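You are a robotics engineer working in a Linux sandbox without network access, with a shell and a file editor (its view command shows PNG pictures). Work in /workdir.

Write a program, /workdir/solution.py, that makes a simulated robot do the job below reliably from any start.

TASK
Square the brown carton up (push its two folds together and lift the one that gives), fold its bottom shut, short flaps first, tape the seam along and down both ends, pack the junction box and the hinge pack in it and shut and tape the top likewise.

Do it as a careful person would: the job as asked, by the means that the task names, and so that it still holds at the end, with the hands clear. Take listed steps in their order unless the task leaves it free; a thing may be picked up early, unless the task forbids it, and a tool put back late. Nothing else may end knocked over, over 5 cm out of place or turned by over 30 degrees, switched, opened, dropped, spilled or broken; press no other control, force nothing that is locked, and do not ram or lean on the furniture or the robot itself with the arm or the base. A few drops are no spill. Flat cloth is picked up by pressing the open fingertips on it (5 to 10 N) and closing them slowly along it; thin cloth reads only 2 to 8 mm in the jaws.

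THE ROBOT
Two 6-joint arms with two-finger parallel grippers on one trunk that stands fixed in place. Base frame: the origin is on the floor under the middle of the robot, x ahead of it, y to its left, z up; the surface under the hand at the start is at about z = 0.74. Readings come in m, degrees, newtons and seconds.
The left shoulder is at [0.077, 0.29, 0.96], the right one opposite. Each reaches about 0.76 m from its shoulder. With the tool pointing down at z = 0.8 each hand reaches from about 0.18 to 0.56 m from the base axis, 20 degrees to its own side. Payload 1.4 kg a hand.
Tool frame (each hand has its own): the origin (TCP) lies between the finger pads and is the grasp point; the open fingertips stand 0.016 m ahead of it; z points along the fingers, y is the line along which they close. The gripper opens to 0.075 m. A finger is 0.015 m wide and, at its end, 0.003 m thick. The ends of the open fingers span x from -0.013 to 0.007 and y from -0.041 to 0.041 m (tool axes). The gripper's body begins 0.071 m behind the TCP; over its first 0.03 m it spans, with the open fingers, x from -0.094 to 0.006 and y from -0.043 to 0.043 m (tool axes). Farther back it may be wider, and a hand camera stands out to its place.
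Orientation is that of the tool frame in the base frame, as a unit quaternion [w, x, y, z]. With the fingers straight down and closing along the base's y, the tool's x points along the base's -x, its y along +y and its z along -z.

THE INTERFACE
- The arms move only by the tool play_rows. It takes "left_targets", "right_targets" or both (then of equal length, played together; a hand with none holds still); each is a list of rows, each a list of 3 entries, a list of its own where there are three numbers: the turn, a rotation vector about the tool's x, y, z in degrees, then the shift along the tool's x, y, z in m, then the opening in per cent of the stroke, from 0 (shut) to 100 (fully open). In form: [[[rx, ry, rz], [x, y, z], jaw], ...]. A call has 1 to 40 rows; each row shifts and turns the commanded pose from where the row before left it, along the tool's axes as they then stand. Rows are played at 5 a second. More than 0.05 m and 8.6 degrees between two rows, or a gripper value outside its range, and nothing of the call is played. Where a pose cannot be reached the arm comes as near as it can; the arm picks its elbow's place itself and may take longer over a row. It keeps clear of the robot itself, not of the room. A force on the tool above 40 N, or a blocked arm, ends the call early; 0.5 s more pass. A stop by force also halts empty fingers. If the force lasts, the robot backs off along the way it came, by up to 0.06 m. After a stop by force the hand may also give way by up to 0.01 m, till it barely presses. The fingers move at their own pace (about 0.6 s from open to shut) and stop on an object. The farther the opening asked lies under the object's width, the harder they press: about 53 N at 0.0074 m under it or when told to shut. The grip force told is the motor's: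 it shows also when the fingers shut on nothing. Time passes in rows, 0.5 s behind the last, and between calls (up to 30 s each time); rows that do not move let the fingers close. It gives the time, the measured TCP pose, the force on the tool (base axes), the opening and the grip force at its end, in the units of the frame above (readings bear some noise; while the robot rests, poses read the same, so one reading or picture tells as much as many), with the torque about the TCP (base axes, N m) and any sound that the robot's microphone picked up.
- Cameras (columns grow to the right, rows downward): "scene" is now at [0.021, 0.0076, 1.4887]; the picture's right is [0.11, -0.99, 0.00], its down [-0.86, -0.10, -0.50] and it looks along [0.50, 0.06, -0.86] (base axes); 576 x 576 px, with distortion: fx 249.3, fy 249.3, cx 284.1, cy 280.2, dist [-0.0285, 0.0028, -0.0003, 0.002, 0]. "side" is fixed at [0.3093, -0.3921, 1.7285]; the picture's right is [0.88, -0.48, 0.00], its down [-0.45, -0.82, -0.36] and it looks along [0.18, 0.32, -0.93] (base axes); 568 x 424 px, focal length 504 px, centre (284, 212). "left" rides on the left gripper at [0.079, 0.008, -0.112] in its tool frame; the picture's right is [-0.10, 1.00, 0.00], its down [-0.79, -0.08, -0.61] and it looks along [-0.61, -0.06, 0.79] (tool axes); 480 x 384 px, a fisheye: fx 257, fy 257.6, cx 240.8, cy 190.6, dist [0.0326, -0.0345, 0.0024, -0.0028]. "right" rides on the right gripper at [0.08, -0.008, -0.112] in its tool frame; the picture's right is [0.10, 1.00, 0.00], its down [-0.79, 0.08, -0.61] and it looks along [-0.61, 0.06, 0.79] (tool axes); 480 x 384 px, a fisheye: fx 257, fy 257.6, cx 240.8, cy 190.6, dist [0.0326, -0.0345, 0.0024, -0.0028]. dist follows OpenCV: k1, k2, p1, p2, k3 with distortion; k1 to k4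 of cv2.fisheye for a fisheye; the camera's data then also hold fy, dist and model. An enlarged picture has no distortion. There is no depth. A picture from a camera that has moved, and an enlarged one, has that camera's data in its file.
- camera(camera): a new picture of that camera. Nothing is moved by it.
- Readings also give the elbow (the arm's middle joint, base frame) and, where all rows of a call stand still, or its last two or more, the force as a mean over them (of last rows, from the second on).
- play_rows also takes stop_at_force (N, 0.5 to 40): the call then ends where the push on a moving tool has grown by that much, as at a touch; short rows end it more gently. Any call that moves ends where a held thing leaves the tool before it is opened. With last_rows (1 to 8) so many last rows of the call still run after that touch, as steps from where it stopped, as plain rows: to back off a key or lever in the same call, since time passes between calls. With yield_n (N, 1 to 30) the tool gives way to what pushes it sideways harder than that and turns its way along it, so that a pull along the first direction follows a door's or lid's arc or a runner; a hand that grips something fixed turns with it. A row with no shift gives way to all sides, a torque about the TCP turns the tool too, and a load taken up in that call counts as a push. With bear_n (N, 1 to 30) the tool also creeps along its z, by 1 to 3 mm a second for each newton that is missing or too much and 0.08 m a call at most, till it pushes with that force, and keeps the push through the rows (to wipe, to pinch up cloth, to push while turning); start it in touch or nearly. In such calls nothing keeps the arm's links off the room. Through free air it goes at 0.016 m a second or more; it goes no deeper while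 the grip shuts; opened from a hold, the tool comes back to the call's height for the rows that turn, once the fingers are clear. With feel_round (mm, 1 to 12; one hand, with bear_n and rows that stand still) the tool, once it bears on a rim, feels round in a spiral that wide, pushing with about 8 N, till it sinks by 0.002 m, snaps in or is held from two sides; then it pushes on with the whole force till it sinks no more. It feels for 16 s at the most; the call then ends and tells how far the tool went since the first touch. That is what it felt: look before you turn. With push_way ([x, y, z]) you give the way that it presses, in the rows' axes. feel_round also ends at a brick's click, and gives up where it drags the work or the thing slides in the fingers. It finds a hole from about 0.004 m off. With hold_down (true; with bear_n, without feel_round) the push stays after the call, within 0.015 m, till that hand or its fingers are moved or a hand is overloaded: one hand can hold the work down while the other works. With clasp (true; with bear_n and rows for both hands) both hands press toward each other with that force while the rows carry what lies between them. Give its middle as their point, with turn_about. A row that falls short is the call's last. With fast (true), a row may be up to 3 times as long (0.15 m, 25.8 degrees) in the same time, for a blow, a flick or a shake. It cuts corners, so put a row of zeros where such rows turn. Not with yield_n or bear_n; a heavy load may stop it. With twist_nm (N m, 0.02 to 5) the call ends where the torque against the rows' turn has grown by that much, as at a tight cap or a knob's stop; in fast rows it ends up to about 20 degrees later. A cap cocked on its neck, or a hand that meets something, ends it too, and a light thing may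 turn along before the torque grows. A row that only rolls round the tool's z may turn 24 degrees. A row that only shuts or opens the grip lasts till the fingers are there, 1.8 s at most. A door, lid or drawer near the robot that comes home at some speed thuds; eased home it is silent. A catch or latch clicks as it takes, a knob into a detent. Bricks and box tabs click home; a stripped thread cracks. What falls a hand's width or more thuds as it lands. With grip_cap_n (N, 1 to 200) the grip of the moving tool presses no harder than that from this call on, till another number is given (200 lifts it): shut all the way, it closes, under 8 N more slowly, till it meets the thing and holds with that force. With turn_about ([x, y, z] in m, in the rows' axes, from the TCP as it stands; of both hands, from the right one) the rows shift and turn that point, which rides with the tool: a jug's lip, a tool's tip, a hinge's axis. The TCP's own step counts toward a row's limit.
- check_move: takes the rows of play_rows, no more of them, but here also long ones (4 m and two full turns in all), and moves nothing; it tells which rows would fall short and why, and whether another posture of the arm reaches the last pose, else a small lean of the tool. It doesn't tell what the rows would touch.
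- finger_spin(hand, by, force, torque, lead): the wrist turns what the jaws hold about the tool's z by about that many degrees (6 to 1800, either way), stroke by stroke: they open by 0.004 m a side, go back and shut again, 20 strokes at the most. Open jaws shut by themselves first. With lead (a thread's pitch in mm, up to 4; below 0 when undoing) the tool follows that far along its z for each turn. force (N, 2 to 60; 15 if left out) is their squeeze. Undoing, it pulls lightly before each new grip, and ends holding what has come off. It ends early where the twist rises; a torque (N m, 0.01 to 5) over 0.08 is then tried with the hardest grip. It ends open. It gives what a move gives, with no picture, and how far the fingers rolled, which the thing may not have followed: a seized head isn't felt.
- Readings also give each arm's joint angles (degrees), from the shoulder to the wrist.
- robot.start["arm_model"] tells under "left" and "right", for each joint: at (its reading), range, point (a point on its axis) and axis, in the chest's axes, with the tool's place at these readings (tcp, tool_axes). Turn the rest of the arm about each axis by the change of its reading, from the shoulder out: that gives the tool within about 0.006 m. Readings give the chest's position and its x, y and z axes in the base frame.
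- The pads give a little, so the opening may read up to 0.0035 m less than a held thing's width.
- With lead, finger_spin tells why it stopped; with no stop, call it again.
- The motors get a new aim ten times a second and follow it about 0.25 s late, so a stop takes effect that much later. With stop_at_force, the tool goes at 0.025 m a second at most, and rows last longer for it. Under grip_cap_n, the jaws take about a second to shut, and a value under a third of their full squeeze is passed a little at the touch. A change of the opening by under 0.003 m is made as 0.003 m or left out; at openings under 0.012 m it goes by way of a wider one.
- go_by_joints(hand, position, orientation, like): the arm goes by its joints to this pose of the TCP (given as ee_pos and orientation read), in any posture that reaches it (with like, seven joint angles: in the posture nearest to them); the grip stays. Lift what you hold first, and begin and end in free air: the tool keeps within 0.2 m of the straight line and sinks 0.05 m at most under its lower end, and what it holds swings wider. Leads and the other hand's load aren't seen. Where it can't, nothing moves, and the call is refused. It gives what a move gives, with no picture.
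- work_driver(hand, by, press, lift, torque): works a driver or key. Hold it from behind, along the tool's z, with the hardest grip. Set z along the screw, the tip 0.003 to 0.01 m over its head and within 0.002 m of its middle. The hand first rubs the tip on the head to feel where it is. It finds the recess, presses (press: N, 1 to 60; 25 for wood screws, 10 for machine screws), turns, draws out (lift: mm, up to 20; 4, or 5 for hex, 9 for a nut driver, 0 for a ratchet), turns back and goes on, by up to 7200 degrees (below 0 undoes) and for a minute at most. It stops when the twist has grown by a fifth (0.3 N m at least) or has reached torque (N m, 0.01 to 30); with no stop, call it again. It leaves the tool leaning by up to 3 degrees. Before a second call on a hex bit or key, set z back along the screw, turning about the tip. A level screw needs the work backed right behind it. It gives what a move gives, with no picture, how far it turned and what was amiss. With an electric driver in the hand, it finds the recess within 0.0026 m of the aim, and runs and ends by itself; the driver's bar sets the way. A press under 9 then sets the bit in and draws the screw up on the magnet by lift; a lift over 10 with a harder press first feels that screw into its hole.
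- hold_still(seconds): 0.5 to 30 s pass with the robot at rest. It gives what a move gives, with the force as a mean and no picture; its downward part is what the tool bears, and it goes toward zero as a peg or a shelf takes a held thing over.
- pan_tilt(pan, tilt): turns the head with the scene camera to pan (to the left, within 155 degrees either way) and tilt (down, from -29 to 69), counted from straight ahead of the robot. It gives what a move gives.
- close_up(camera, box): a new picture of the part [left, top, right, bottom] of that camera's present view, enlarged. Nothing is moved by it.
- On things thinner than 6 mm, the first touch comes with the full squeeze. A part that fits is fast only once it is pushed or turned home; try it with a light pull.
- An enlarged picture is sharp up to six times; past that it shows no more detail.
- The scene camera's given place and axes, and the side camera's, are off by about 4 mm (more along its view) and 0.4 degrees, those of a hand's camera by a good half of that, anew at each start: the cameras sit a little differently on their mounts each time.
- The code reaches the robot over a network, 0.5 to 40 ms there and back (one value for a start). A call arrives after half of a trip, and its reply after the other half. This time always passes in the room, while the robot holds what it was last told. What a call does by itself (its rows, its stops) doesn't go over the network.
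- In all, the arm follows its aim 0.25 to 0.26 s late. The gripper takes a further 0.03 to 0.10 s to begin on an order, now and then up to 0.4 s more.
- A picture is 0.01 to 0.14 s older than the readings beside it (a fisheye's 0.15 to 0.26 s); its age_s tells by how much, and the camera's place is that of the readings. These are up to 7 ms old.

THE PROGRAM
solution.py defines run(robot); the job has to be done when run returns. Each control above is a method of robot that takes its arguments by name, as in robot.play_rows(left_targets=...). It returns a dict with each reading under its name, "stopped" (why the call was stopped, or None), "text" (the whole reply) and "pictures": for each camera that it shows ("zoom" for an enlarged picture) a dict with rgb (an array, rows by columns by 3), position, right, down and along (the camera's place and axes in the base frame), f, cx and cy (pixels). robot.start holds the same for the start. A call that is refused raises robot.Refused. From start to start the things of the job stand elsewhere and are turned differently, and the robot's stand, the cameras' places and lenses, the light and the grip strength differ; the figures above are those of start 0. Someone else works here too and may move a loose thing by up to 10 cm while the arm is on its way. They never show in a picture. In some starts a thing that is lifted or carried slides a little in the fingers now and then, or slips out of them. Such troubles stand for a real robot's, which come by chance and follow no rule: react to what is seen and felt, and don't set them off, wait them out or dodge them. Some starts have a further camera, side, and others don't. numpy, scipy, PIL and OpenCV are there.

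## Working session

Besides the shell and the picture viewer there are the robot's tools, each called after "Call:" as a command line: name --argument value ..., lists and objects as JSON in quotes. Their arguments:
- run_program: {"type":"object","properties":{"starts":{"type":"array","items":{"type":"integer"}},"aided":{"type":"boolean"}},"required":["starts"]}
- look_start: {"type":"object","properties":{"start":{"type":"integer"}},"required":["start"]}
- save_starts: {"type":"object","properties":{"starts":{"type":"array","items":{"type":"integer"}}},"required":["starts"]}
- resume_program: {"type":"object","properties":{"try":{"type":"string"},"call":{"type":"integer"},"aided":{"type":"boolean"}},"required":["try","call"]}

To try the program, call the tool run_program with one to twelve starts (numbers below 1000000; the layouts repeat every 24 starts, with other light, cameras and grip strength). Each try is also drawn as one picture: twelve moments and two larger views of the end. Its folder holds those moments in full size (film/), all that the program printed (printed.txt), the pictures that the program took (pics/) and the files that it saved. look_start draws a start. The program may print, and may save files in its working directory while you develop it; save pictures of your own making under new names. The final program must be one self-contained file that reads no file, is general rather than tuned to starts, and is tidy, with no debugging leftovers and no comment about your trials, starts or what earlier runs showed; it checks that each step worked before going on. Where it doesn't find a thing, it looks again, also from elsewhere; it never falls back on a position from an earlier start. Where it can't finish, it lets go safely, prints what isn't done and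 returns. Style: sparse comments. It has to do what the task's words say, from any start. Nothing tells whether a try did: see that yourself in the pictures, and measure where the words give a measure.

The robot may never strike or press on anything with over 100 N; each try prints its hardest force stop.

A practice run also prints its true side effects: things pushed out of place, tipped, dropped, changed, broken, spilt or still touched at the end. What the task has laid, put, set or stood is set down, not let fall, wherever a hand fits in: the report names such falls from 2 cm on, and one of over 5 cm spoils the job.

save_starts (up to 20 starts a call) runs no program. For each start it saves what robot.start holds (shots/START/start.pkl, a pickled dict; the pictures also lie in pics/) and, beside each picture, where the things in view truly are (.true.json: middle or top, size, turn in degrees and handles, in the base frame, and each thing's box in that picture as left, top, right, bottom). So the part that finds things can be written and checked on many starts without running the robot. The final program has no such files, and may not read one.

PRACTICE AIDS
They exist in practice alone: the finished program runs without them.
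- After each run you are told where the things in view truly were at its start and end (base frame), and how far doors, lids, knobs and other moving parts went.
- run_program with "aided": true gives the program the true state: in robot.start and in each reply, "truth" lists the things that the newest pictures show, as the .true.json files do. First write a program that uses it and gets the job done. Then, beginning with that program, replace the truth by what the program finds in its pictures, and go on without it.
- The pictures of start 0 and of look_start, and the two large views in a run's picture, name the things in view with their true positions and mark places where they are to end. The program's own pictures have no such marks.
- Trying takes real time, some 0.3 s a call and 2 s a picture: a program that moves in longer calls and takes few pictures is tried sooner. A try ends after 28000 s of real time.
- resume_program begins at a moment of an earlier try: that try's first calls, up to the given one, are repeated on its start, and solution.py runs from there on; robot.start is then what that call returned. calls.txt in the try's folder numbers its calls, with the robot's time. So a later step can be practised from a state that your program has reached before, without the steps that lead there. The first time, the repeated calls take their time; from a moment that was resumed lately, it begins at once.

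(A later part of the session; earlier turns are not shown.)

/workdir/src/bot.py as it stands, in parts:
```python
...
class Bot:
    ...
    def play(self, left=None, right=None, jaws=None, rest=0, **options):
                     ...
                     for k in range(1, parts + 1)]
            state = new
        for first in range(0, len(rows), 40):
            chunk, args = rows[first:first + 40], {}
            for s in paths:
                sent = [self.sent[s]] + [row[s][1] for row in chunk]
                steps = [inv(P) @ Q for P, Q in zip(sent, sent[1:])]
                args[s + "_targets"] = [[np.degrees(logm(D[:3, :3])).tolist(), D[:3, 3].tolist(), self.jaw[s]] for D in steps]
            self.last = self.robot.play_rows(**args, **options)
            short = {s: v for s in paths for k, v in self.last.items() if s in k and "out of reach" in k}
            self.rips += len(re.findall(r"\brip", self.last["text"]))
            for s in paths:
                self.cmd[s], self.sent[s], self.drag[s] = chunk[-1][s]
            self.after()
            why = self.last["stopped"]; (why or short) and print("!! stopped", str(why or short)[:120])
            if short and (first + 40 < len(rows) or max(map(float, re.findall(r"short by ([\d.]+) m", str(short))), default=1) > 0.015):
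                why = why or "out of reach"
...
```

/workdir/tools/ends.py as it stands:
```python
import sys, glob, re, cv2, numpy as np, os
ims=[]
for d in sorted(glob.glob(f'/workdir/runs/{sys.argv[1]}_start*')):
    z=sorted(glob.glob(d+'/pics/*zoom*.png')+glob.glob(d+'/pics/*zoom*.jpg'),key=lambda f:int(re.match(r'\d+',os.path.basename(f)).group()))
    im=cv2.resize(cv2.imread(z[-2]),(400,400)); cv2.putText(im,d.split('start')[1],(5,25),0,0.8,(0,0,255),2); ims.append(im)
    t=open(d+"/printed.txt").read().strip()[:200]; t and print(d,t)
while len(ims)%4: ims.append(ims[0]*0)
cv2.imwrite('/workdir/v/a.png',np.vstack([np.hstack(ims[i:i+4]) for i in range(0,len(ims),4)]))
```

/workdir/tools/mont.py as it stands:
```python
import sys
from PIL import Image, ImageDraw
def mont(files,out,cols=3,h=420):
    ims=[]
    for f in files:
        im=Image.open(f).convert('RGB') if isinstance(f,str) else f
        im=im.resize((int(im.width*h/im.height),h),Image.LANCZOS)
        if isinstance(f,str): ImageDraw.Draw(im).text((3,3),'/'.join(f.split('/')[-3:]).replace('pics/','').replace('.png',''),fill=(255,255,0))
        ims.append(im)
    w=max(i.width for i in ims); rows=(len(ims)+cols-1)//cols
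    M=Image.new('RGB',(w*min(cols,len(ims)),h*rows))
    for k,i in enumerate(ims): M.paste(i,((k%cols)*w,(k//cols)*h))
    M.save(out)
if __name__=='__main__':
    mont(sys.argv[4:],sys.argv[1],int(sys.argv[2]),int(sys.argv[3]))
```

Call:
run_program --starts '[252,253,254,255,256,257,258,259,260,261,262,263]'

```text
start 252: the program ran to its end; ended at 1106 s after 641 calls; force stops 0; side effects: none; picture: runs/171_start252/film.png
truly, at the start (base frame, m): brown carton middle [0.54, -0.177, 0.739], turned -120.0 degrees; junction box middle [0.508, 0.024, 0.758], turned -85.0 degrees; brown carton inside top [0.506, -0.158, 0.811], turned -120.0 degrees; hinge pack middle [0.652, 0.101, 0.754], turned 86.0 degrees; brown carton back bottom flap middle [0.4, -0.259, 0.748], turned to 0.0 degrees (shut 90.0, open 0.0); brown carton back wall middle [0.471, -0.299, 0.748], turned to 178.0 degrees (shut 90.0, open 0.0); brown carton front bottom flap middle [0.47, -0.137, 0.739], turned to 0.0 degrees (shut 90.0, open 0.0); brown carton left bottom flap middle [0.488, -0.113, 0.745], turned to 0.0 degrees (shut 90.0, open 0.0); brown carton back top flap middle [0.542, -0.339, 0.748], turned to 0.0 degrees (shut 90.0, open 0.0); brown carton left wall middle [0.555, -0.151, 0.745], turned to 2.0 degrees (shut 90.0, open 0.0); brown carton front top flap middle [0.611, -0.218, 0.739], turned to 0.0 degrees (shut 90.0, open 0.0); brown carton left top flap middle [0.623, -0.189, 0.745], turned to 0.0 degrees (shut 90.0, open 0.0); red tape gun middle [0.511, -0.5, 0.766], turned 1.0 degrees
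truly, at the end (base frame, m): brown carton middle [0.413, -0.027, 0.785], turned 83.0 degrees; junction box middle [0.442, -0.072, 0.765], turned 82.0 degrees; brown carton inside top [0.484, -0.036, 0.745], turned 83.0 degrees; hinge pack middle [0.522, -0.067, 0.761], turned -95.0 degrees
truly, parts that move: brown carton back bottom flap turns from 90 (shut) to 0 (open) degrees: 0 at the start, -37.3 to 90.4 on the way, 90 at the end; brown carton back wall turns from 90 (shut) to 0 (open) degrees: 178 at the start, 45 to 178 on the way, 90.6 at the end; brown carton front bottom flap turns from 90 (shut) to 0 (open) degrees: 0 at the start, -1.3 to 90.4 on the way, 90 at the end; brown carton left bottom flap turns from 90 (shut) to 0 (open) degrees: 0 at the start, 0 to 107.6 on the way, 89.7 at the end; brown carton back top flap turns from 90 (shut) to 0 (open) degrees: 0 at the start, -2.5 to 90.4 on the way, 90.3 at the end; brown carton left wall turns from 90 (shut) to 0 (open) degrees: 2 at the start, 2 to 135 on the way, 89.4 at the end; brown carton front top flap turns from 90 (shut) to 0 (open) degrees: 0 at the start, -5.4 to 90.4 on the way, 90.3 at the end; brown carton left top flap turns from 90 (shut) to 0 (open) degrees: 0 at the start, -2.4 to 106.7 on the way, 90 at the end

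start 253: the program ran to its end; ended at 1220 s after 669 calls; force stops 0; side effects: none; picture: runs/171_start253/film.png
truly, at the start (base frame, m): brown carton middle [0.513, -0.072, 0.743], turned -68.0 degrees; junction box middle [0.408, 0.182, 0.763], turned -131.0 degrees; brown carton inside top [0.476, -0.087, 0.815], turned -68.0 degrees; hinge pack middle [0.588, 0.184, 0.759], turned -113.0 degrees; red tape gun middle [0.524, -0.426, 0.771], turned -8.0 degrees; brown carton right bottom flap middle [0.504, -0.258, 0.746], turned to -0.0 degrees (shut 90.0, open 0.0); brown carton back bottom flap middle [0.489, -0.232, 0.752], turned to 0.0 degrees (shut 90.0, open 0.0); brown carton back wall middle [0.565, -0.202, 0.752], turned to 178.0 degrees (shut 90.0, open 0.0)
truly, at the end (base frame, m): brown carton middle [0.415, -0.011, 0.789], turned 65.0 degrees; junction box middle [0.432, -0.061, 0.77], turned -117.0 degrees; brown carton inside top [0.481, -0.041, 0.749], turned 65.0 degrees; hinge pack middle [0.496, -0.094, 0.766], turned -112.0 degrees
truly, parts that move: brown carton right bottom flap turns from 90 (shut) to 0 (open) degrees: -0 at the start, -0.1 to 153.6 on the way, 89.7 at the end; brown carton back bottom flap turns from 90 (shut) to 0 (open) degrees: 0 at the start, -38.6 to 90.4 on the way, 90 at the end; brown carton back wall turns from 90 (shut) to 0 (open) degrees: 178 at the start, 45 to 178 on the way, 90.8 at the end; brown carton left wall turns from 90 (shut) to 0 (open) degrees: 2 at the start, 2 to 135 on the way, 89.2 at the end; brown carton front bottom flap turns from 90 (shut) to 0 (open) degrees: 0 at the start, -0.8 to 90.4 on the way, 90 at the end; brown carton left bottom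 flap turns from 90 (shut) to 0 (open) degrees: 0 at the start, 0 to 103.9 on the way, 89.7 at the end; brown carton left top flap turns from 90 (shut) to 0 (open) degrees: 0 at the start, -1.9 to 106.1 on the way, 90 at the end; brown carton front top flap turns from 90 (shut) to 0 (open) degrees: 0 at the start, -5 to 90.4 on the way, 90.3 at the end

start 254: the program ran to its end; ended at 1158 s after 691 calls; force stops 0; side effects: none; picture: runs/171_start254/film.png
truly, at the start (base frame, m): brown carton middle [0.487, -0.181, 0.739], turned -112.0 degrees; junction box middle [0.371, 0.148, 0.758], turned -108.0 degrees; brown carton inside top [0.45, -0.166, 0.811], turned -112.0 degrees; hinge pack middle [0.494, 0.15, 0.754], turned 26.0 degrees; brown carton back bottom flap middle [0.358, -0.279, 0.748], turned to 0.0 degrees (shut 90.0, open 0.0); brown carton right bottom flap middle [0.35, -0.309, 0.742], turned to -0.0 degrees (shut 90.0, open 0.0); brown carton back wall middle [0.433, -0.311, 0.748], turned to 178.0 degrees (shut 90.0, open 0.0); brown carton front bottom flap middle [0.411, -0.15, 0.739], turned to 0.0 degrees (shut 90.0, open 0.0); brown carton left bottom flap middle [0.427, -0.124, 0.746], turned to 0.0 degrees (shut 90.0, open 0.0); brown carton left wall middle [0.498, -0.153, 0.746], turned to 2.0 degrees (shut 90.0, open 0.0); brown carton back top flap middle [0.508, -0.342, 0.748], turned to 0.0 degrees (shut 90.0, open 0.0); brown carton front top flap middle [0.562, -0.212, 0.739], turned to 0.0 degrees (shut 90.0, open 0.0); brown carton left top flap middle [0.57, -0.183, 0.746], turned to 0.0 degrees (shut 90.0, open 0.0); red tape gun middle [0.529, -0.508, 0.766], turned 20.0 degrees
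truly, at the end (base frame, m): brown carton middle [0.374, -0.031, 0.785], turned 65.0 degrees; junction box middle [0.395, -0.07, 0.765], turned 64.0 degrees; brown carton inside top [0.439, -0.062, 0.745], turned 65.0 degrees; hinge pack middle [0.453, -0.119, 0.762], turned 65.0 degrees
truly, parts that move: brown carton back bottom flap turns from 90 (shut) to 0 (open) degrees: 0 at the start, -41.6 to 90.4 on the way, 90 at the end; brown carton right bottom flap turns from 90 (shut) to 0 (open) degrees: -0 at the start, -0 to 151.1 on the way, 89.7 at the end; brown carton back wall turns from 90 (shut) to 0 (open) degrees: 178 at the start, 45 to 178 on the way, 91.5 at the end; brown carton front bottom flap turns from 90 (shut) to 0 (open) degrees: 0 at the start, 0 to 90.3 on the way, 90 at the end; brown carton left bottom flap turns from 90 (shut) to 0 (open) degrees: 0 at the start, 0 to 102.3 on the way, 89.7 at the end; brown carton left wall turns from 90 (shut) to 0 (open) degrees: 2 at the start, 2 to 135 on the way, 88.5 at the end; brown carton back top flap turns from 90 (shut) to 0 (open) degrees: 0 at the start, -10.4 to 90.3 on the way, 90.3 at the end; brown carton front top flap turns from 90 (shut) to 0 (open) degrees: 0 at the start, -5 to 90.4 on the way, 90.3 at the end

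start 255: the program ran to its end; ended at 1043 s after 619 calls; force stops 0; side effects: none; picture: runs/171_start255/film.png
truly, at the start (base frame, m): brown carton middle [0.47, -0.144, 0.743], turned -87.0 degrees; junction box middle [0.493, 0.123, 0.762], turned 64.0 degrees; brown carton inside top [0.43, -0.146, 0.815], turned -87.0 degrees; hinge pack middle [0.606, 0.137, 0.758], turned 145.0 degrees; brown carton back bottom flap middle [0.397, -0.288, 0.752], turned to 0.0 degrees (shut 90.0, open 0.0); brown carton front bottom flap middle [0.388, -0.148, 0.743], turned to 0.0 degrees (shut 90.0, open 0.0); brown carton left bottom flap middle [0.39, -0.118, 0.749], turned to 0.0 degrees (shut 90.0, open 0.0); brown carton back wall middle [0.478, -0.283, 0.752], turned to 178.0 degrees (shut 90.0, open 0.0); brown carton left wall middle [0.468, -0.114, 0.749], turned to 2.0 degrees (shut 90.0, open 0.0); brown carton back top flap middle [0.559, -0.278, 0.752], turned to 0.0 degrees (shut 90.0, open 0.0); brown carton front top flap middle [0.551, -0.139, 0.743], turned to 0.0 degrees (shut 90.0, open 0.0); brown carton left top flap middle [0.545, -0.109, 0.749], turned to 0.0 degrees (shut 90.0, open 0.0); red tape gun middle [0.449, -0.501, 0.77], turned -13.0 degrees
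truly, at the end (base frame, m): brown carton middle [0.422, -0.011, 0.789], turned 67.0 degrees; junction box middle [0.44, -0.056, 0.769], turned -112.0 degrees; brown carton inside top [0.488, -0.038, 0.749], turned 67.0 degrees; hinge pack middle [0.511, -0.084, 0.765], turned -109.0 degrees; red tape gun middle [0.455, -0.513, 0.77], turned -14.0 degrees
truly, parts that move: brown carton back bottom flap turns from 90 (shut) to 0 (open) degrees: 0 at the start, -39.5 to 90.4 on the way, 90 at the end; brown carton front bottom flap turns from 90 (shut) to 0 (open) degrees: 0 at the start, -0.3 to 90.4 on the way, 90 at the end; brown carton left bottom flap turns from 90 (shut) to 0 (open) degrees: 0 at the start, 0 to 99.8 on the way, 89.7 at the end; brown carton back wall turns from 90 (shut) to 0 (open) degrees: 178 at the start, 45 to 178 on the way, 91.1 at the end; brown carton left wall turns from 90 (shut) to 0 (open) degrees: 2 at the start, 2 to 135 on the way, 88.9 at the end; brown carton back top flap turns from 90 (shut) to 0 (open) degrees: 0 at the start, -1.5 to 90.4 on the way, 90.3 at the end; brown carton front top flap turns from 90 (shut) to 0 (open) degrees: 0 at the start, -1.4 to 90.4 on the way, 90.3 at the end; brown carton left top flap turns from 90 (shut) to 0 (open) degrees: 0 at the start, -1.7 to 104.7 on the way, 90 at the end

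start 256: the program ran to its end; ended at 1064 s after 631 calls; force stops 0; side effects: none; picture: runs/171_start256/film.png
truly, at the start (base frame, m): brown carton middle [0.519, -0.291, 0.749], turned -68.0 degrees; junction box middle [0.544, -0.055, 0.769], turned 119.0 degrees; brown carton inside top [0.482, -0.306, 0.821], turned -68.0 degrees; hinge pack middle [0.698, -0.039, 0.765], turned 114.0 degrees; brown carton left bottom flap middle [0.436, -0.292, 0.756], turned to 0.0 degrees (shut 90.0, open 0.0); brown carton front bottom flap middle [0.444, -0.322, 0.749], turned to 0.0 degrees (shut 90.0, open 0.0); brown carton left wall middle [0.508, -0.263, 0.756], turned to 2.0 degrees (shut 90.0, open 0.0); brown carton back bottom flap middle [0.496, -0.451, 0.758], turned to 0.0 degrees (shut 90.0, open 0.0); brown carton left top flap middle [0.58, -0.234, 0.756], turned to 0.0 degrees (shut 90.0, open 0.0); brown carton front top flap middle [0.595, -0.261, 0.749], turned to 0.0 degrees (shut 90.0, open 0.0); brown carton back wall middle [0.571, -0.421, 0.758], turned to 178.0 degrees (shut 90.0, open 0.0); brown carton back top flap middle [0.647, -0.391, 0.758], turned to 0.0 degrees (shut 90.0, open 0.0)
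truly, at the end (base frame, m): brown carton middle [0.422, -0.017, 0.795], turned 73.0 degrees; junction box middle [0.444, -0.044, 0.775], turned -107.0 degrees; brown carton inside top [0.49, -0.038, 0.755], turned 73.0 degrees; hinge pack middle [0.513, -0.06, 0.771], turned -103.0 degrees
truly, parts that move: brown carton left bottom flap turns from 90 (shut) to 0 (open) degrees: 0 at the start, 0 to 104 on the way, 89.7 at the end; brown carton front bottom flap turns from 90 (shut) to 0 (open) degrees: 0 at the start, -0.3 to 90.3 on the way, 90 at the end; brown carton left wall turns from 90 (shut) to 0 (open) degrees: 2 at the start, 2 to 135 on the way, 87.2 at the end; brown carton back bottom flap turns from 90 (shut) to 0 (open) degrees: 0 at the start, -39 to 90.3 on the way, 90 at the end; brown carton left top flap turns from 90 (shut) to 0 (open) degrees: 0 at the start, -2.6 to 99.3 on the way, 90 at the end; brown carton front top flap turns from 90 (shut) to 0 (open) degrees: 0 at the start, -3.8 to 90.4 on the way, 90.3 at the end; brown carton back wall turns from 90 (shut) to 0 (open) degrees: 178 at the start, 45 to 178 on the way, 92.8 at the end; brown carton back top flap turns from 90 (shut) to 0 (open) degrees: 0 at the start, -2.6 to 90.3 on the way, 90.3 at the end

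start 257: the program ran to its end; ended at 1086 s after 635 calls; force stops 0; side effects: none; picture: runs/171_start257/film.png
truly, at the start (base frame, m): brown carton middle [0.544, -0.249, 0.738], turned -88.0 degrees; junction box middle [0.481, 0.046, 0.757], turned 65.0 degrees; brown carton inside top [0.505, -0.25, 0.81], turned -88.0 degrees; hinge pack middle [0.619, 0.069, 0.753], turned 31.0 degrees; brown carton right bottom flap middle [0.472, -0.421, 0.74], turned to -0.0 degrees (shut 90.0, open 0.0); brown carton back bottom flap middle [0.467, -0.391, 0.747], turned to 0.0 degrees (shut 90.0, open 0.0); red tape gun middle [0.545, -0.605, 0.765], turned 24.0 degrees; brown carton back wall middle [0.549, -0.389, 0.747], turned to 178.0 degrees (shut 90.0, open 0.0); brown carton front bottom flap middle [0.463, -0.252, 0.738], turned to 0.0 degrees (shut 90.0, open 0.0)
truly, at the end (base frame, m): brown carton middle [0.42, -0.023, 0.783], turned 70.0 degrees; junction box middle [0.443, -0.059, 0.764], turned 70.0 degrees; brown carton inside top [0.487, -0.048, 0.744], turned 70.0 degrees; hinge pack middle [0.511, -0.092, 0.76], turned 72.0 degrees
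truly, parts that move: brown carton right bottom flap turns from 90 (shut) to 0 (open) degrees: -0 at the start, -0.1 to 154.1 on the way, 89.7 at the end; brown carton back bottom flap turns from 90 (shut) to 0 (open) degrees: 0 at the start, -34.9 to 90.4 on the way, 90 at the end; brown carton back wall turns from 90 (shut) to 0 (open) degrees: 178 at the start, 45 to 178 on the way, 91.6 at the end; brown carton front bottom flap turns from 90 (shut) to 0 (open) degrees: 0 at the start, 0 to 90.4 on the way, 90 at the end; brown carton left bottom flap turns from 90 (shut) to 0 (open) degrees: 0 at the start, 0 to 95.9 on the way, 89.7 at the end; brown carton left wall turns from 90 (shut) to 0 (open) degrees: 2 at the start, 2 to 135 on the way, 88.4 at the end; brown carton left top flap turns from 90 (shut) to 0 (open) degrees: 0 at the start, -1.9 to 102.1 on the way, 90 at the end; brown carton front top flap turns from 90 (shut) to 0 (open) degrees: 0 at the start, -1.7 to 90.3 on the way, 90.3 at the end

start 258: the program ran to its end; ended at 1021 s after 615 calls; force stops 0; side effects: none; picture: runs/171_start258/film.png
truly, at the start (base frame, m): junction box middle [0.468, 0.012, 0.758], turned 3.0 degrees; brown carton inside top [0.449, -0.188, 0.81], turned -71.0 degrees; hinge pack middle [0.617, 0.016, 0.754], turned 113.0 degrees; brown carton left bottom flap middle [0.403, -0.171, 0.745], turned to 0.0 degrees (shut 90.0, open 0.0); brown carton front bottom flap middle [0.409, -0.201, 0.738], turned to 0.0 degrees (shut 90.0, open 0.0); brown carton back bottom flap middle [0.454, -0.333, 0.747], turned to 0.0 degrees (shut 90.0, open 0.0); brown carton left wall middle [0.476, -0.146, 0.745], turned to 2.0 degrees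 (shut 90.0, open 0.0); brown carton back wall middle [0.531, -0.307, 0.747], turned to 178.0 degrees (shut 90.0, open 0.0); brown carton left top flap middle [0.55, -0.121, 0.745], turned to 0.0 degrees (shut 90.0, open 0.0); brown carton front top flap middle [0.563, -0.148, 0.738], turned to 0.0 degrees (shut 90.0, open 0.0); brown carton back top flap middle [0.608, -0.281, 0.747], turned to 0.0 degrees (shut 90.0, open 0.0); red tape gun middle [0.453, -0.563, 0.766], turned 1.0 degrees
truly, at the end (base frame, m): brown carton middle [0.409, -0.011, 0.784], turned 65.0 degrees; junction box middle [0.422, -0.059, 0.765], turned 65.0 degrees; brown carton inside top [0.474, -0.041, 0.744], turned 65.0 degrees; hinge pack middle [0.496, -0.081, 0.76], turned -111.0 degrees
truly, parts that move: brown carton left bottom flap turns from 90 (shut) to 0 (open) degrees: 0 at the start, 0 to 102.9 on the way, 89.7 at the end; brown carton front bottom flap turns from 90 (shut) to 0 (open) degrees: 0 at the start, 0 to 90.4 on the way, 90 at the end; brown carton back bottom flap turns from 90 (shut) to 0 (open) degrees: 0 at the start, -25.2 to 90.4 on the way, 90 at the end; brown carton left wall turns from 90 (shut) to 0 (open) degrees: 2 at the start, 2 to 135 on the way, 88.9 at the end; brown carton back wall turns from 90 (shut) to 0 (open) degrees: 178 at the start, 45 to 178 on the way, 91.1 at the end; brown carton left top flap turns from 90 (shut) to 0 (open) degrees: 0 at the start, -3.3 to 107.8 on the way, 90 at the end; brown carton front top flap turns from 90 (shut) to 0 (open) degrees: 0 at the start, -2 to 90.4 on the way, 90.3 at the end; brown carton back top flap turns from 90 (shut) to 0 (open) degrees: 0 at the start, -3.4 to 90.4 on the way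, 90.3 at the end

start 259: the program ran to its end; ended at 1043 s after 628 calls; force stops 0; side effects: none; picture: runs/171_start259/film.png
truly, at the start (base frame, m): brown carton middle [0.398, -0.022, 0.732], turned -95.0 degrees; junction box middle [0.356, 0.209, 0.752], turned -91.0 degrees; brown carton inside top [0.359, -0.019, 0.804], turned -95.0 degrees; hinge pack middle [0.478, 0.175, 0.748], turned 53.0 degrees; brown carton back bottom flap middle [0.306, -0.155, 0.741], turned to 0.0 degrees (shut 90.0, open 0.0); brown carton back wall middle [0.387, -0.162, 0.741], turned to 178.0 degrees (shut 90.0, open 0.0); brown carton front bottom flap middle [0.317, -0.016, 0.732], turned to 0.0 degrees (shut 90.0, open 0.0); brown carton left bottom flap middle [0.323, 0.014, 0.739], turned to 0.0 degrees (shut 90.0, open 0.0); brown carton left wall middle [0.401, 0.008, 0.739], turned to 2.0 degrees (shut 90.0, open 0.0); brown carton back top flap middle [0.468, -0.168, 0.741], turned to 0.0 degrees (shut 90.0, open 0.0); brown carton front top flap middle [0.479, -0.029, 0.732], turned to 0.0 degrees (shut 90.0, open 0.0); brown carton left top flap middle [0.478, 0.002, 0.739], turned to 0.0 degrees (shut 90.0, open 0.0); red tape gun middle [0.489, -0.459, 0.76], turned 30.0 degrees
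truly, at the end (base frame, m): brown carton middle [0.414, -0.006, 0.778], turned 64.0 degrees; junction box middle [0.428, -0.053, 0.759], turned 62.0 degrees; brown carton inside top [0.478, -0.038, 0.738], turned 64.0 degrees; hinge pack middle [0.493, -0.094, 0.755], turned 65.0 degrees
truly, parts that move: brown carton back bottom flap turns from 90 (shut) to 0 (open) degrees: 0 at the start, -37.3 to 90.4 on the way, 90 at the end; brown carton back wall turns from 90 (shut) to 0 (open) degrees: 178 at the start, 45 to 178 on the way, 92.8 at the end; brown carton front bottom flap turns from 90 (shut) to 0 (open) degrees: 0 at the start, -2.3 to 90.4 on the way, 90 at the end; brown carton left bottom flap turns from 90 (shut) to 0 (open) degrees: 0 at the start, 0 to 96.2 on the way, 89.7 at the end; brown carton left wall turns from 90 (shut) to 0 (open) degrees: 2 at the start, 2 to 135 on the way, 87.2 at the end; brown carton back top flap turns from 90 (shut) to 0 (open) degrees: 0 at the start, -1.6 to 90.4 on the way, 90.3 at the end; brown carton front top flap turns from 90 (shut) to 0 (open) degrees: 0 at the start, -5.2 to 90.4 on the way, 90.3 at the end; brown carton left top flap turns from 90 (shut) to 0 (open) degrees: 0 at the start, -4.6 to 107.9 on the way, 90 at the end

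start 260: the program ran to its end; ended at 1059 s after 619 calls; force stops 0; side effects: none; picture: runs/171_start260/film.png
truly, at the start (base frame, m): junction box middle [0.504, 0.087, 0.755], turned 63.0 degrees; brown carton inside top [0.514, -0.112, 0.808], turned -121.0 degrees; hinge pack middle [0.679, 0.094, 0.751], turned -127.0 degrees; brown carton back bottom flap middle [0.407, -0.211, 0.745], turned to 0.0 degrees (shut 90.0, open 0.0); brown carton right bottom flap middle [0.395, -0.239, 0.739], turned to -0.0 degrees (shut 90.0, open 0.0); brown carton front bottom flap middle [0.478, -0.091, 0.736], turned to 0.0 degrees (shut 90.0, open 0.0); brown carton back wall middle [0.477, -0.252, 0.745], turned to 178.0 degrees (shut 90.0, open 0.0); brown carton left bottom flap middle [0.496, -0.067, 0.743], turned to 0.0 degrees (shut 90.0, open 0.0); brown carton left wall middle [0.563, -0.106, 0.743], turned to 2.0 degrees (shut 90.0, open 0.0); brown carton back top flap middle [0.547, -0.294, 0.745], turned to 0.0 degrees (shut 90.0, open 0.0); brown carton front top flap middle [0.618, -0.173, 0.736], turned to 0.0 degrees (shut 90.0, open 0.0); brown carton left top flap middle [0.63, -0.145, 0.743], turned to 0.0 degrees (shut 90.0, open 0.0)
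truly, at the end (base frame, m): brown carton middle [0.417, -0.009, 0.782], turned 64.0 degrees; junction box middle [0.435, -0.057, 0.762], turned -117.0 degrees; brown carton inside top [0.482, -0.041, 0.742], turned 64.0 degrees; hinge pack middle [0.502, -0.087, 0.758], turned -113.0 degrees; red tape gun middle [0.456, -0.564, 0.763], turned -14.0 degrees
truly, parts that move: brown carton back bottom flap turns from 90 (shut) to 0 (open) degrees: 0 at the start, -30.2 to 90.4 on the way, 90 at the end; brown carton right bottom flap turns from 90 (shut) to 0 (open) degrees: -0 at the start, -0.1 to 152.1 on the way, 89.7 at the end; brown carton front bottom flap turns from 90 (shut) to 0 (open) degrees: 0 at the start, -0.2 to 90.3 on the way, 90 at the end; brown carton back wall turns from 90 (shut) to 0 (open) degrees: 178 at the start, 45 to 178 on the way, 91.1 at the end; brown carton left bottom flap turns from 90 (shut) to 0 (open) degrees: 0 at the start, 0 to 101.7 on the way, 89.7 at the end; brown carton left wall turns from 90 (shut) to 0 (open) degrees: 2 at the start, 2 to 135 on the way, 88.9 at the end; brown carton back top flap turns from 90 (shut) to 0 (open) degrees: 0 at the start, -2.5 to 90.4 on the way, 90.3 at the end; brown carton front top flap turns from 90 (shut) to 0 (open) degrees: 0 at the start, -1.7 to 90.4 on the way, 90.3 at the end

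start 261: the program ran to its end; ended at 1004 s after 623 calls; force stops 0; side effects: none; picture: runs/171_start261/film.png
truly, at the start (base frame, m): brown carton middle [0.417, -0.077, 0.747], turned -122.0 degrees; junction box middle [0.338, 0.137, 0.766], turned 1.0 degrees; brown carton inside top [0.383, -0.056, 0.819], turned -122.0 degrees; hinge pack middle [0.478, 0.152, 0.762], turned 95.0 degrees; brown carton back bottom flap middle [0.273, -0.152, 0.756], turned to 0.0 degrees (shut 90.0, open 0.0); brown carton back wall middle [0.342, -0.195, 0.756], turned to 178.0 degrees (shut 90.0, open 0.0); brown carton right bottom flap middle [0.261, -0.18, 0.75], turned to -0.0 degrees (shut 90.0, open 0.0); brown carton front bottom flap middle [0.348, -0.034, 0.747], turned to 0.0 degrees (shut 90.0, open 0.0); brown carton left bottom flap middle [0.367, -0.01, 0.754], turned to 0.0 degrees (shut 90.0, open 0.0); brown carton left wall middle [0.433, -0.051, 0.754], turned to 2.0 degrees (shut 90.0, open 0.0); brown carton back top flap middle [0.411, -0.238, 0.756], turned to 0.0 degrees (shut 90.0, open 0.0); brown carton front top flap middle [0.486, -0.12, 0.747], turned to 0.0 degrees (shut 90.0, open 0.0); brown carton left top flap middle [0.498, -0.092, 0.754], turned to 0.0 degrees (shut 90.0, open 0.0); leaflet middle [0.67, -0.097, 0.878], turned -93.0 degrees
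truly, at the end (base frame, m): brown carton middle [0.355, -0.002, 0.793], turned 65.0 degrees; junction box middle [0.378, -0.036, 0.773], turned 66.0 degrees; brown carton inside top [0.42, -0.032, 0.753], turned 65.0 degrees; hinge pack middle [0.44, -0.081, 0.77], turned -113.0 degrees; red tape gun middle [0.444, -0.523, 0.774], turned -25.0 degrees
truly, parts that move: brown carton back bottom flap turns from 90 (shut) to 0 (open) degrees: 0 at the start, -43.1 to 90.4 on the way, 90 at the end; brown carton back wall turns from 90 (shut) to 0 (open) degrees: 178 at the start, 45 to 178 on the way, 91.8 at the end; brown carton right bottom flap turns from 90 (shut) to 0 (open) degrees: -0 at the start, -0.1 to 151 on the way, 89.7 at the end; brown carton front bottom flap turns from 90 (shut) to 0 (open) degrees: 0 at the start, -1.5 to 90.3 on the way, 90 at the end; brown carton left bottom flap turns from 90 (shut) to 0 (open) degrees: 0 at the start, 0 to 98.7 on the way, 89.7 at the end; brown carton left wall turns from 90 (shut) to 0 (open) degrees: 2 at the start, 2 to 135 on the way, 88.2 at the end; brown carton back top flap turns from 90 (shut) to 0 (open) degrees: 0 at the start, -1.4 to 90.3 on the way, 90.3 at the end; brown carton front top flap turns from 90 (shut) to 0 (open) degrees: 0 at the start, -0.8 to 90.4 on the way, 90.3 at the end

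start 262: the program ran to its end; ended at 536 s after 309 calls; force stops 0; side effects: none; picture: runs/171_start262/film.png
truly, at the start (base frame, m): brown carton middle [0.423, -0.138, 0.749], turned -38.0 degrees; junction box middle [0.473, 0.183, 0.768], turned 28.0 degrees; brown carton inside top [0.399, -0.169, 0.821], turned -38.0 degrees; hinge pack middle [0.608, 0.173, 0.764], turned -123.0 degrees; brown carton left bottom flap middle [0.352, -0.181, 0.755], turned to 0.0 degrees (shut 90.0, open 0.0); brown carton front bottom flap middle [0.373, -0.202, 0.749], turned to 0.0 degrees (shut 90.0, open 0.0); brown carton left wall middle [0.399, -0.119, 0.755], turned to 2.0 degrees (shut 90.0, open 0.0); brown carton back bottom flap middle [0.484, -0.288, 0.758], turned to 0.0 degrees (shut 90.0, open 0.0); brown carton left top flap middle [0.447, -0.058, 0.755], turned to 0.0 degrees (shut 90.0, open 0.0); brown carton front top flap middle [0.473, -0.074, 0.749], turned to 0.0 degrees (shut 90.0, open 0.0); brown carton back wall middle [0.533, -0.224, 0.758], turned to 178.0 degrees (shut 90.0, open 0.0); brown carton back top flap middle [0.583, -0.159, 0.758], turned to 0.0 degrees (shut 90.0, open 0.0); red tape gun middle [0.412, -0.466, 0.776], turned 1.0 degrees
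truly, at the end (base frame, m): brown carton middle [0.57, -0.064, 0.864], turned 77.0 degrees; junction box middle [0.505, 0.293, 0.768], turned 0.0 degrees; brown carton inside top [0.5, -0.047, 0.903], turned 77.0 degrees; hinge pack middle [0.608, 0.173, 0.764], turned -123.0 degrees
truly, parts that move: brown carton left bottom flap turns from 90 (shut) to 0 (open) degrees: 0 at the start, 0 to 104.4 on the way, 90 at the end; brown carton front bottom flap turns from 90 (shut) to 0 (open) degrees: 0 at the start, -0.1 to 90.3 on the way, 90.3 at the end; brown carton left wall turns from 90 (shut) to 0 (open) degrees: 2 at the start, 2 to 135 on the way, 89.7 at the end; brown carton back bottom flap turns from 90 (shut) to 0 (open) degrees: 0 at the start, -41.8 to 90.4 on the way, 90.3 at the end; brown carton left top flap turns from 90 (shut) to 0 (open) degrees: 0 at the start, -2.7 to 0.2 on the way, -1 at the end; brown carton front top flap turns from 90 (shut) to 0 (open) degrees: 0 at the start, -0.8 to 3.8 on the way, 0.2 at the end; brown carton back wall turns from 90 (shut) to 0 (open) degrees: 178 at the start, 45 to 178 on the way, 90.3 at the end; brown carton back top flap turns from 90 (shut) to 0 (open) degrees: 0 at the start, -2.8 to 1.6 on the way, 0.8 at the end
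Stopped because the tape gun is not to be seen. Not done: shut and tape the bottom, turn the carton over, pack the goods, shut and tape the top.

start 263: the program ran to its end; ended at 1083 s after 635 calls; force stops 0; side effects: none; picture: runs/171_start263/film.png
truly, at the start (base frame, m): brown carton middle [0.444, -0.166, 0.737], turned -75.0 degrees; junction box middle [0.509, 0.003, 0.757], turned -160.0 degrees; brown carton inside top [0.405, -0.176, 0.809], turned -75.0 degrees; hinge pack middle [0.618, -0.035, 0.753], turned -118.0 degrees; brown carton back bottom flap middle [0.401, -0.322, 0.746], turned to 0.0 degrees (shut 90.0, open 0.0); brown carton front bottom flap middle [0.365, -0.187, 0.737], turned to 0.0 degrees (shut 90.0, open 0.0); brown carton left bottom flap middle [0.361, -0.157, 0.744], turned to 0.0 degrees (shut 90.0, open 0.0); brown carton back wall middle [0.479, -0.301, 0.746], turned to 178.0 degrees (shut 90.0, open 0.0); brown carton left wall middle [0.436, -0.137, 0.744], turned to 2.0 degrees (shut 90.0, open 0.0); brown carton back top flap middle [0.558, -0.281, 0.746], turned to 0.0 degrees (shut 90.0, open 0.0); brown carton left top flap middle [0.511, -0.117, 0.744], turned to 0.0 degrees (shut 90.0, open 0.0); brown carton front top flap middle [0.522, -0.145, 0.737], turned to 0.0 degrees (shut 90.0, open 0.0); red tape gun middle [0.36, -0.654, 0.765], turned 9.0 degrees
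truly, at the end (base frame, m): brown carton middle [0.407, -0.018, 0.783], turned 70.0 degrees; junction box middle [0.431, -0.052, 0.763], turned -111.0 degrees; brown carton inside top [0.474, -0.043, 0.743], turned 70.0 degrees; hinge pack middle [0.495, -0.092, 0.76], turned 72.0 degrees; red tape gun middle [0.366, -0.667, 0.765], turned 8.0 degrees
truly, parts that move: brown carton back bottom flap turns from 90 (shut) to 0 (open) degrees: 0 at the start, -36.5 to 90.4 on the way, 90 at the end; brown carton front bottom flap turns from 90 (shut) to 0 (open) degrees: 0 at the start, 0 to 90.3 on the way, 90 at the end; brown carton left bottom flap turns from 90 (shut) to 0 (open) degrees: 0 at the start, 0 to 99.3 on the way, 89.7 at the end; brown carton back wall turns from 90 (shut) to 0 (open) degrees: 178 at the start, 45 to 178 on the way, 92.2 at the end; brown carton left wall turns from 90 (shut) to 0 (open) degrees: 2 at the start, 2 to 135 on the way, 87.8 at the end; brown carton back top flap turns from 90 (shut) to 0 (open) degrees: 0 at the start, -12.7 to 90.3 on the way, 90.3 at the end; brown carton left top flap turns from 90 (shut) to 0 (open) degrees: 0 at the start, -3.8 to 104.3 on the way, 90 at the end; brown carton front top flap turns from 90 (shut) to 0 (open) degrees: 0 at the start, -7 to 90.4 on the way, 90.3 at the end
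```

```bash
cd /workdir && python3 tools/ends.py 171; grep -c go_by_joints runs/171_start*/calls.txt; tail -75 runs/171_start262/calls.txt | tr '\n' ';' | sed 's/play_rows/p/g'; ls runs/171_start262/pics/*.png | tail -32 | xargs -n1 basename | tr '\n' ' '
```

```text
/workdir/runs/171_start262 Stopped because the tape gun is not to be seen. Not done: shut and tape the bottom, turn the carton over, pack the goods, shut and tape the top.
runs/171_start252/calls.txt:0
runs/171_start253/calls.txt:0
runs/171_start254/calls.txt:6
runs/171_start255/calls.txt:0
runs/171_start256/calls.txt:0
runs/171_start257/calls.txt:0
runs/171_start258/calls.txt:0
runs/171_start259/calls.txt:0
runs/171_start260/calls.txt:0
runs/171_start261/calls.txt:0
runs/171_start262/calls.txt:4
runs/171_start263/calls.txt:0
235 383.9 s p;236 384.6 s p;237 385.3 s p;238 386.0 s p;239 386.8 s p;240 387.5 s p;241 388.6 s p;242 390.1 s p;243 393.0 s p;244 393.0 s close_up;245 395.0 s p;246 396.1 s p;247 400.5 s p;248 401.6 s p;249 403.2 s p;250 405.9 s p;251 409.2 s p;252 409.2 s close_up;253 414.2 s p;254 419.0 s p;255 419.0 s close_up;256 423.3 s p;257 429.0 s p;258 429.0 s close_up;259 434.3 s p;260 437.6 s p;261 437.6 s close_up;262 438.0 s close_up;263 440.9 s p;264 442.8 s p;265 445.1 s p;266 447.6 s p;267 447.6 s close_up;268 453.4 s p;269 453.4 s close_up;270 457.2 s p;271 457.2 s camera;272 459.0 s p;273 462.7 s p;274 463.8 s p;275 466.1 s p;276 468.1 s p;277 468.1 s camera;278 469.2 s p;279 470.1 s p;280 473.2 s p;281 473.2 s close_up;282 476.4 s p;283 477.1 s go_by_joints;284 477.9 s go_by_joints;285 478.6 s p;286 480.1 s p;287 480.8 s p;288 482.3 s p;289 485.9 s p;290 485.9 s close_up;291 489.9 s p;292 489.9 s close_up;293 493.0 s p;294 493.0 s close_up;295 496.5 s close_up;296 500.5 s close_up;297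 500.8 s close_up;298 510.4 s p;299 510.4 s close_up;300 516.0 s p;301 519.7 s p;302 519.7 s close_up;303 523.2 s p;304 524.1 s p;305 525.6 s p;306 526.4 s p;307 527.9 s p;308 532.0 s p;309 535.7 s p;225_right.png 232_right.png 236_zoom.png 240_zoom.png 243_zoom.png 245_zoom.png 247_zoom.png 249_zoom.png 252_zoom.png 254_zoom.png 256_zoom.png 258_zoom.png 260_zoom.png 282_zoom.png 290_zoom.png 294_zoom.png 297_zoom.png 301_zoom.png 302_zoom.png 307_zoom.png 309_zoom.png 311_right.png 318_right.png 322_zoom.png 331_zoom.png 334_zoom.png 336_zoom.png 337_zoom.png 338_zoom.png 339_zoom.png 341_zoom.png 345_zoom.png 
```

View /workdir/v/a.png

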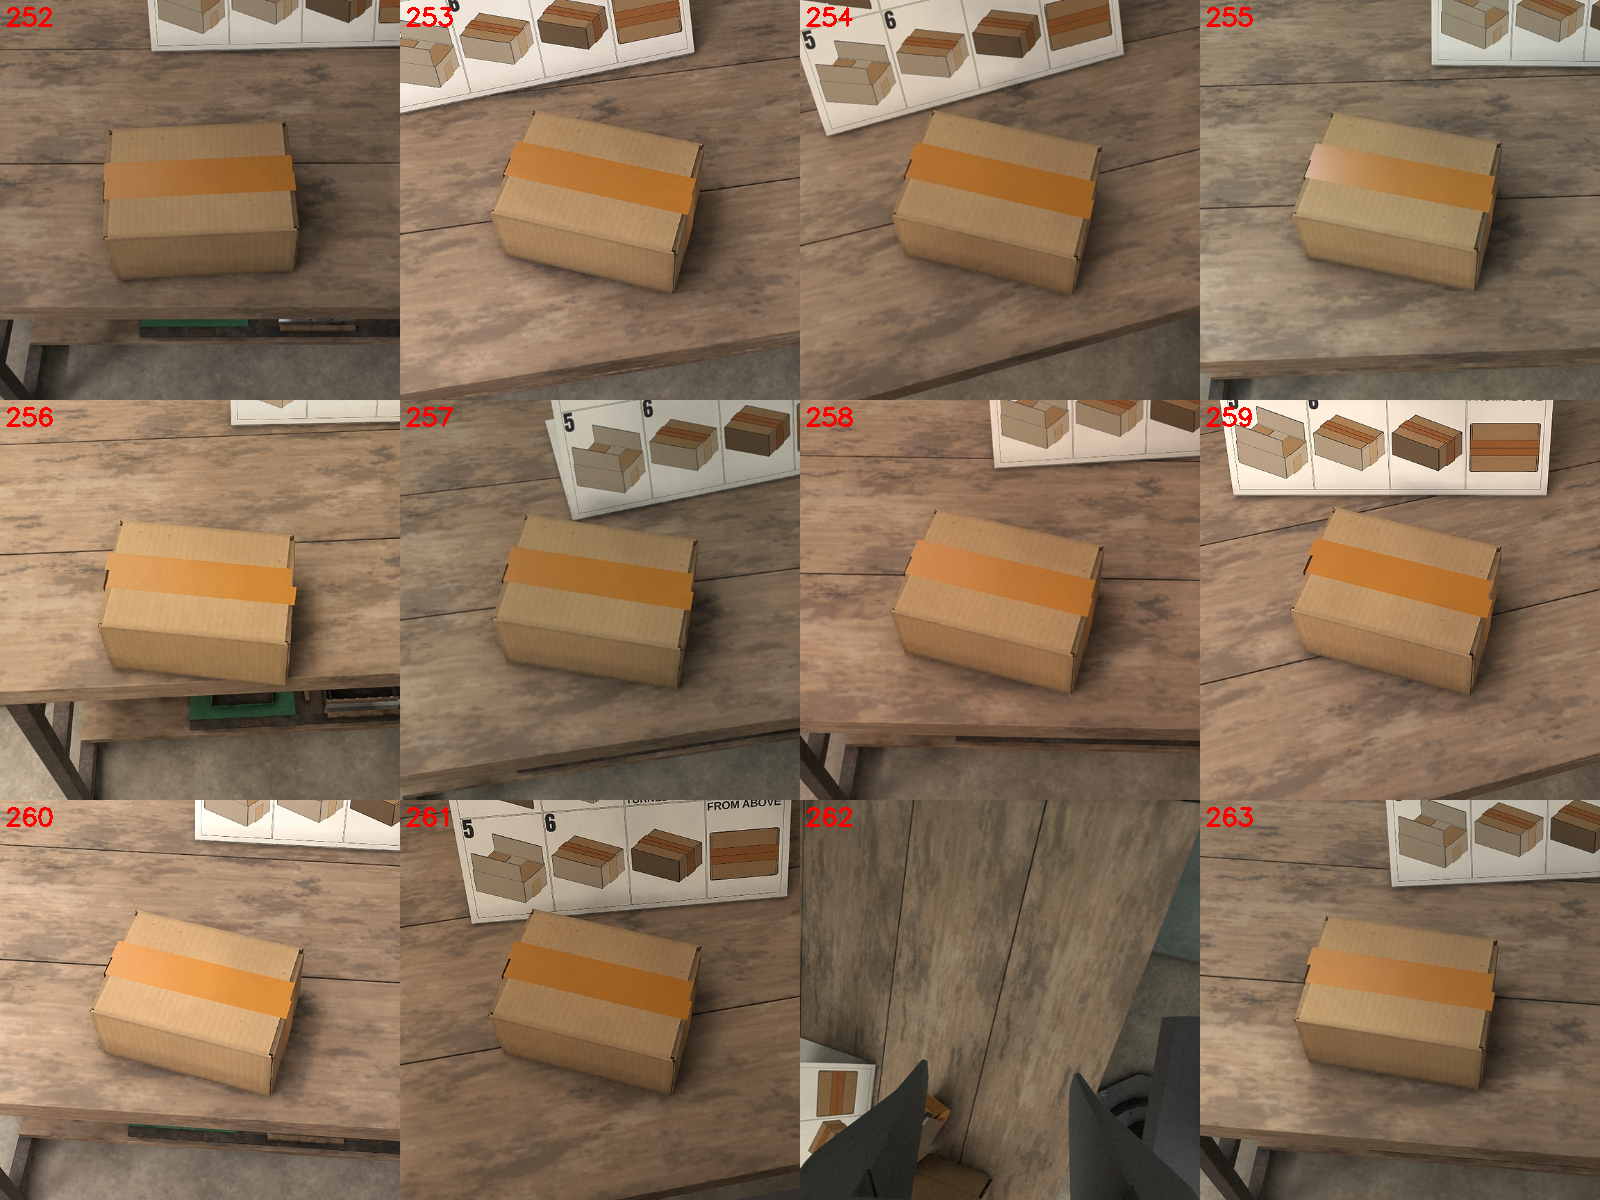

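```bash
cd /workdir/runs/171_start262 && ls film pics | tail -8; python3 ../../tools/mont.py /workdir/v/a.png 4 400 pics/{322,331,334,336,337,338,341,345}_zoom.png $(ls film/*.png | tail -4)
```

```text
338_zoom.json
338_zoom.png
339_zoom.json
339_zoom.png
341_zoom.json
341_zoom.png
345_zoom.json
345_zoom.png
```

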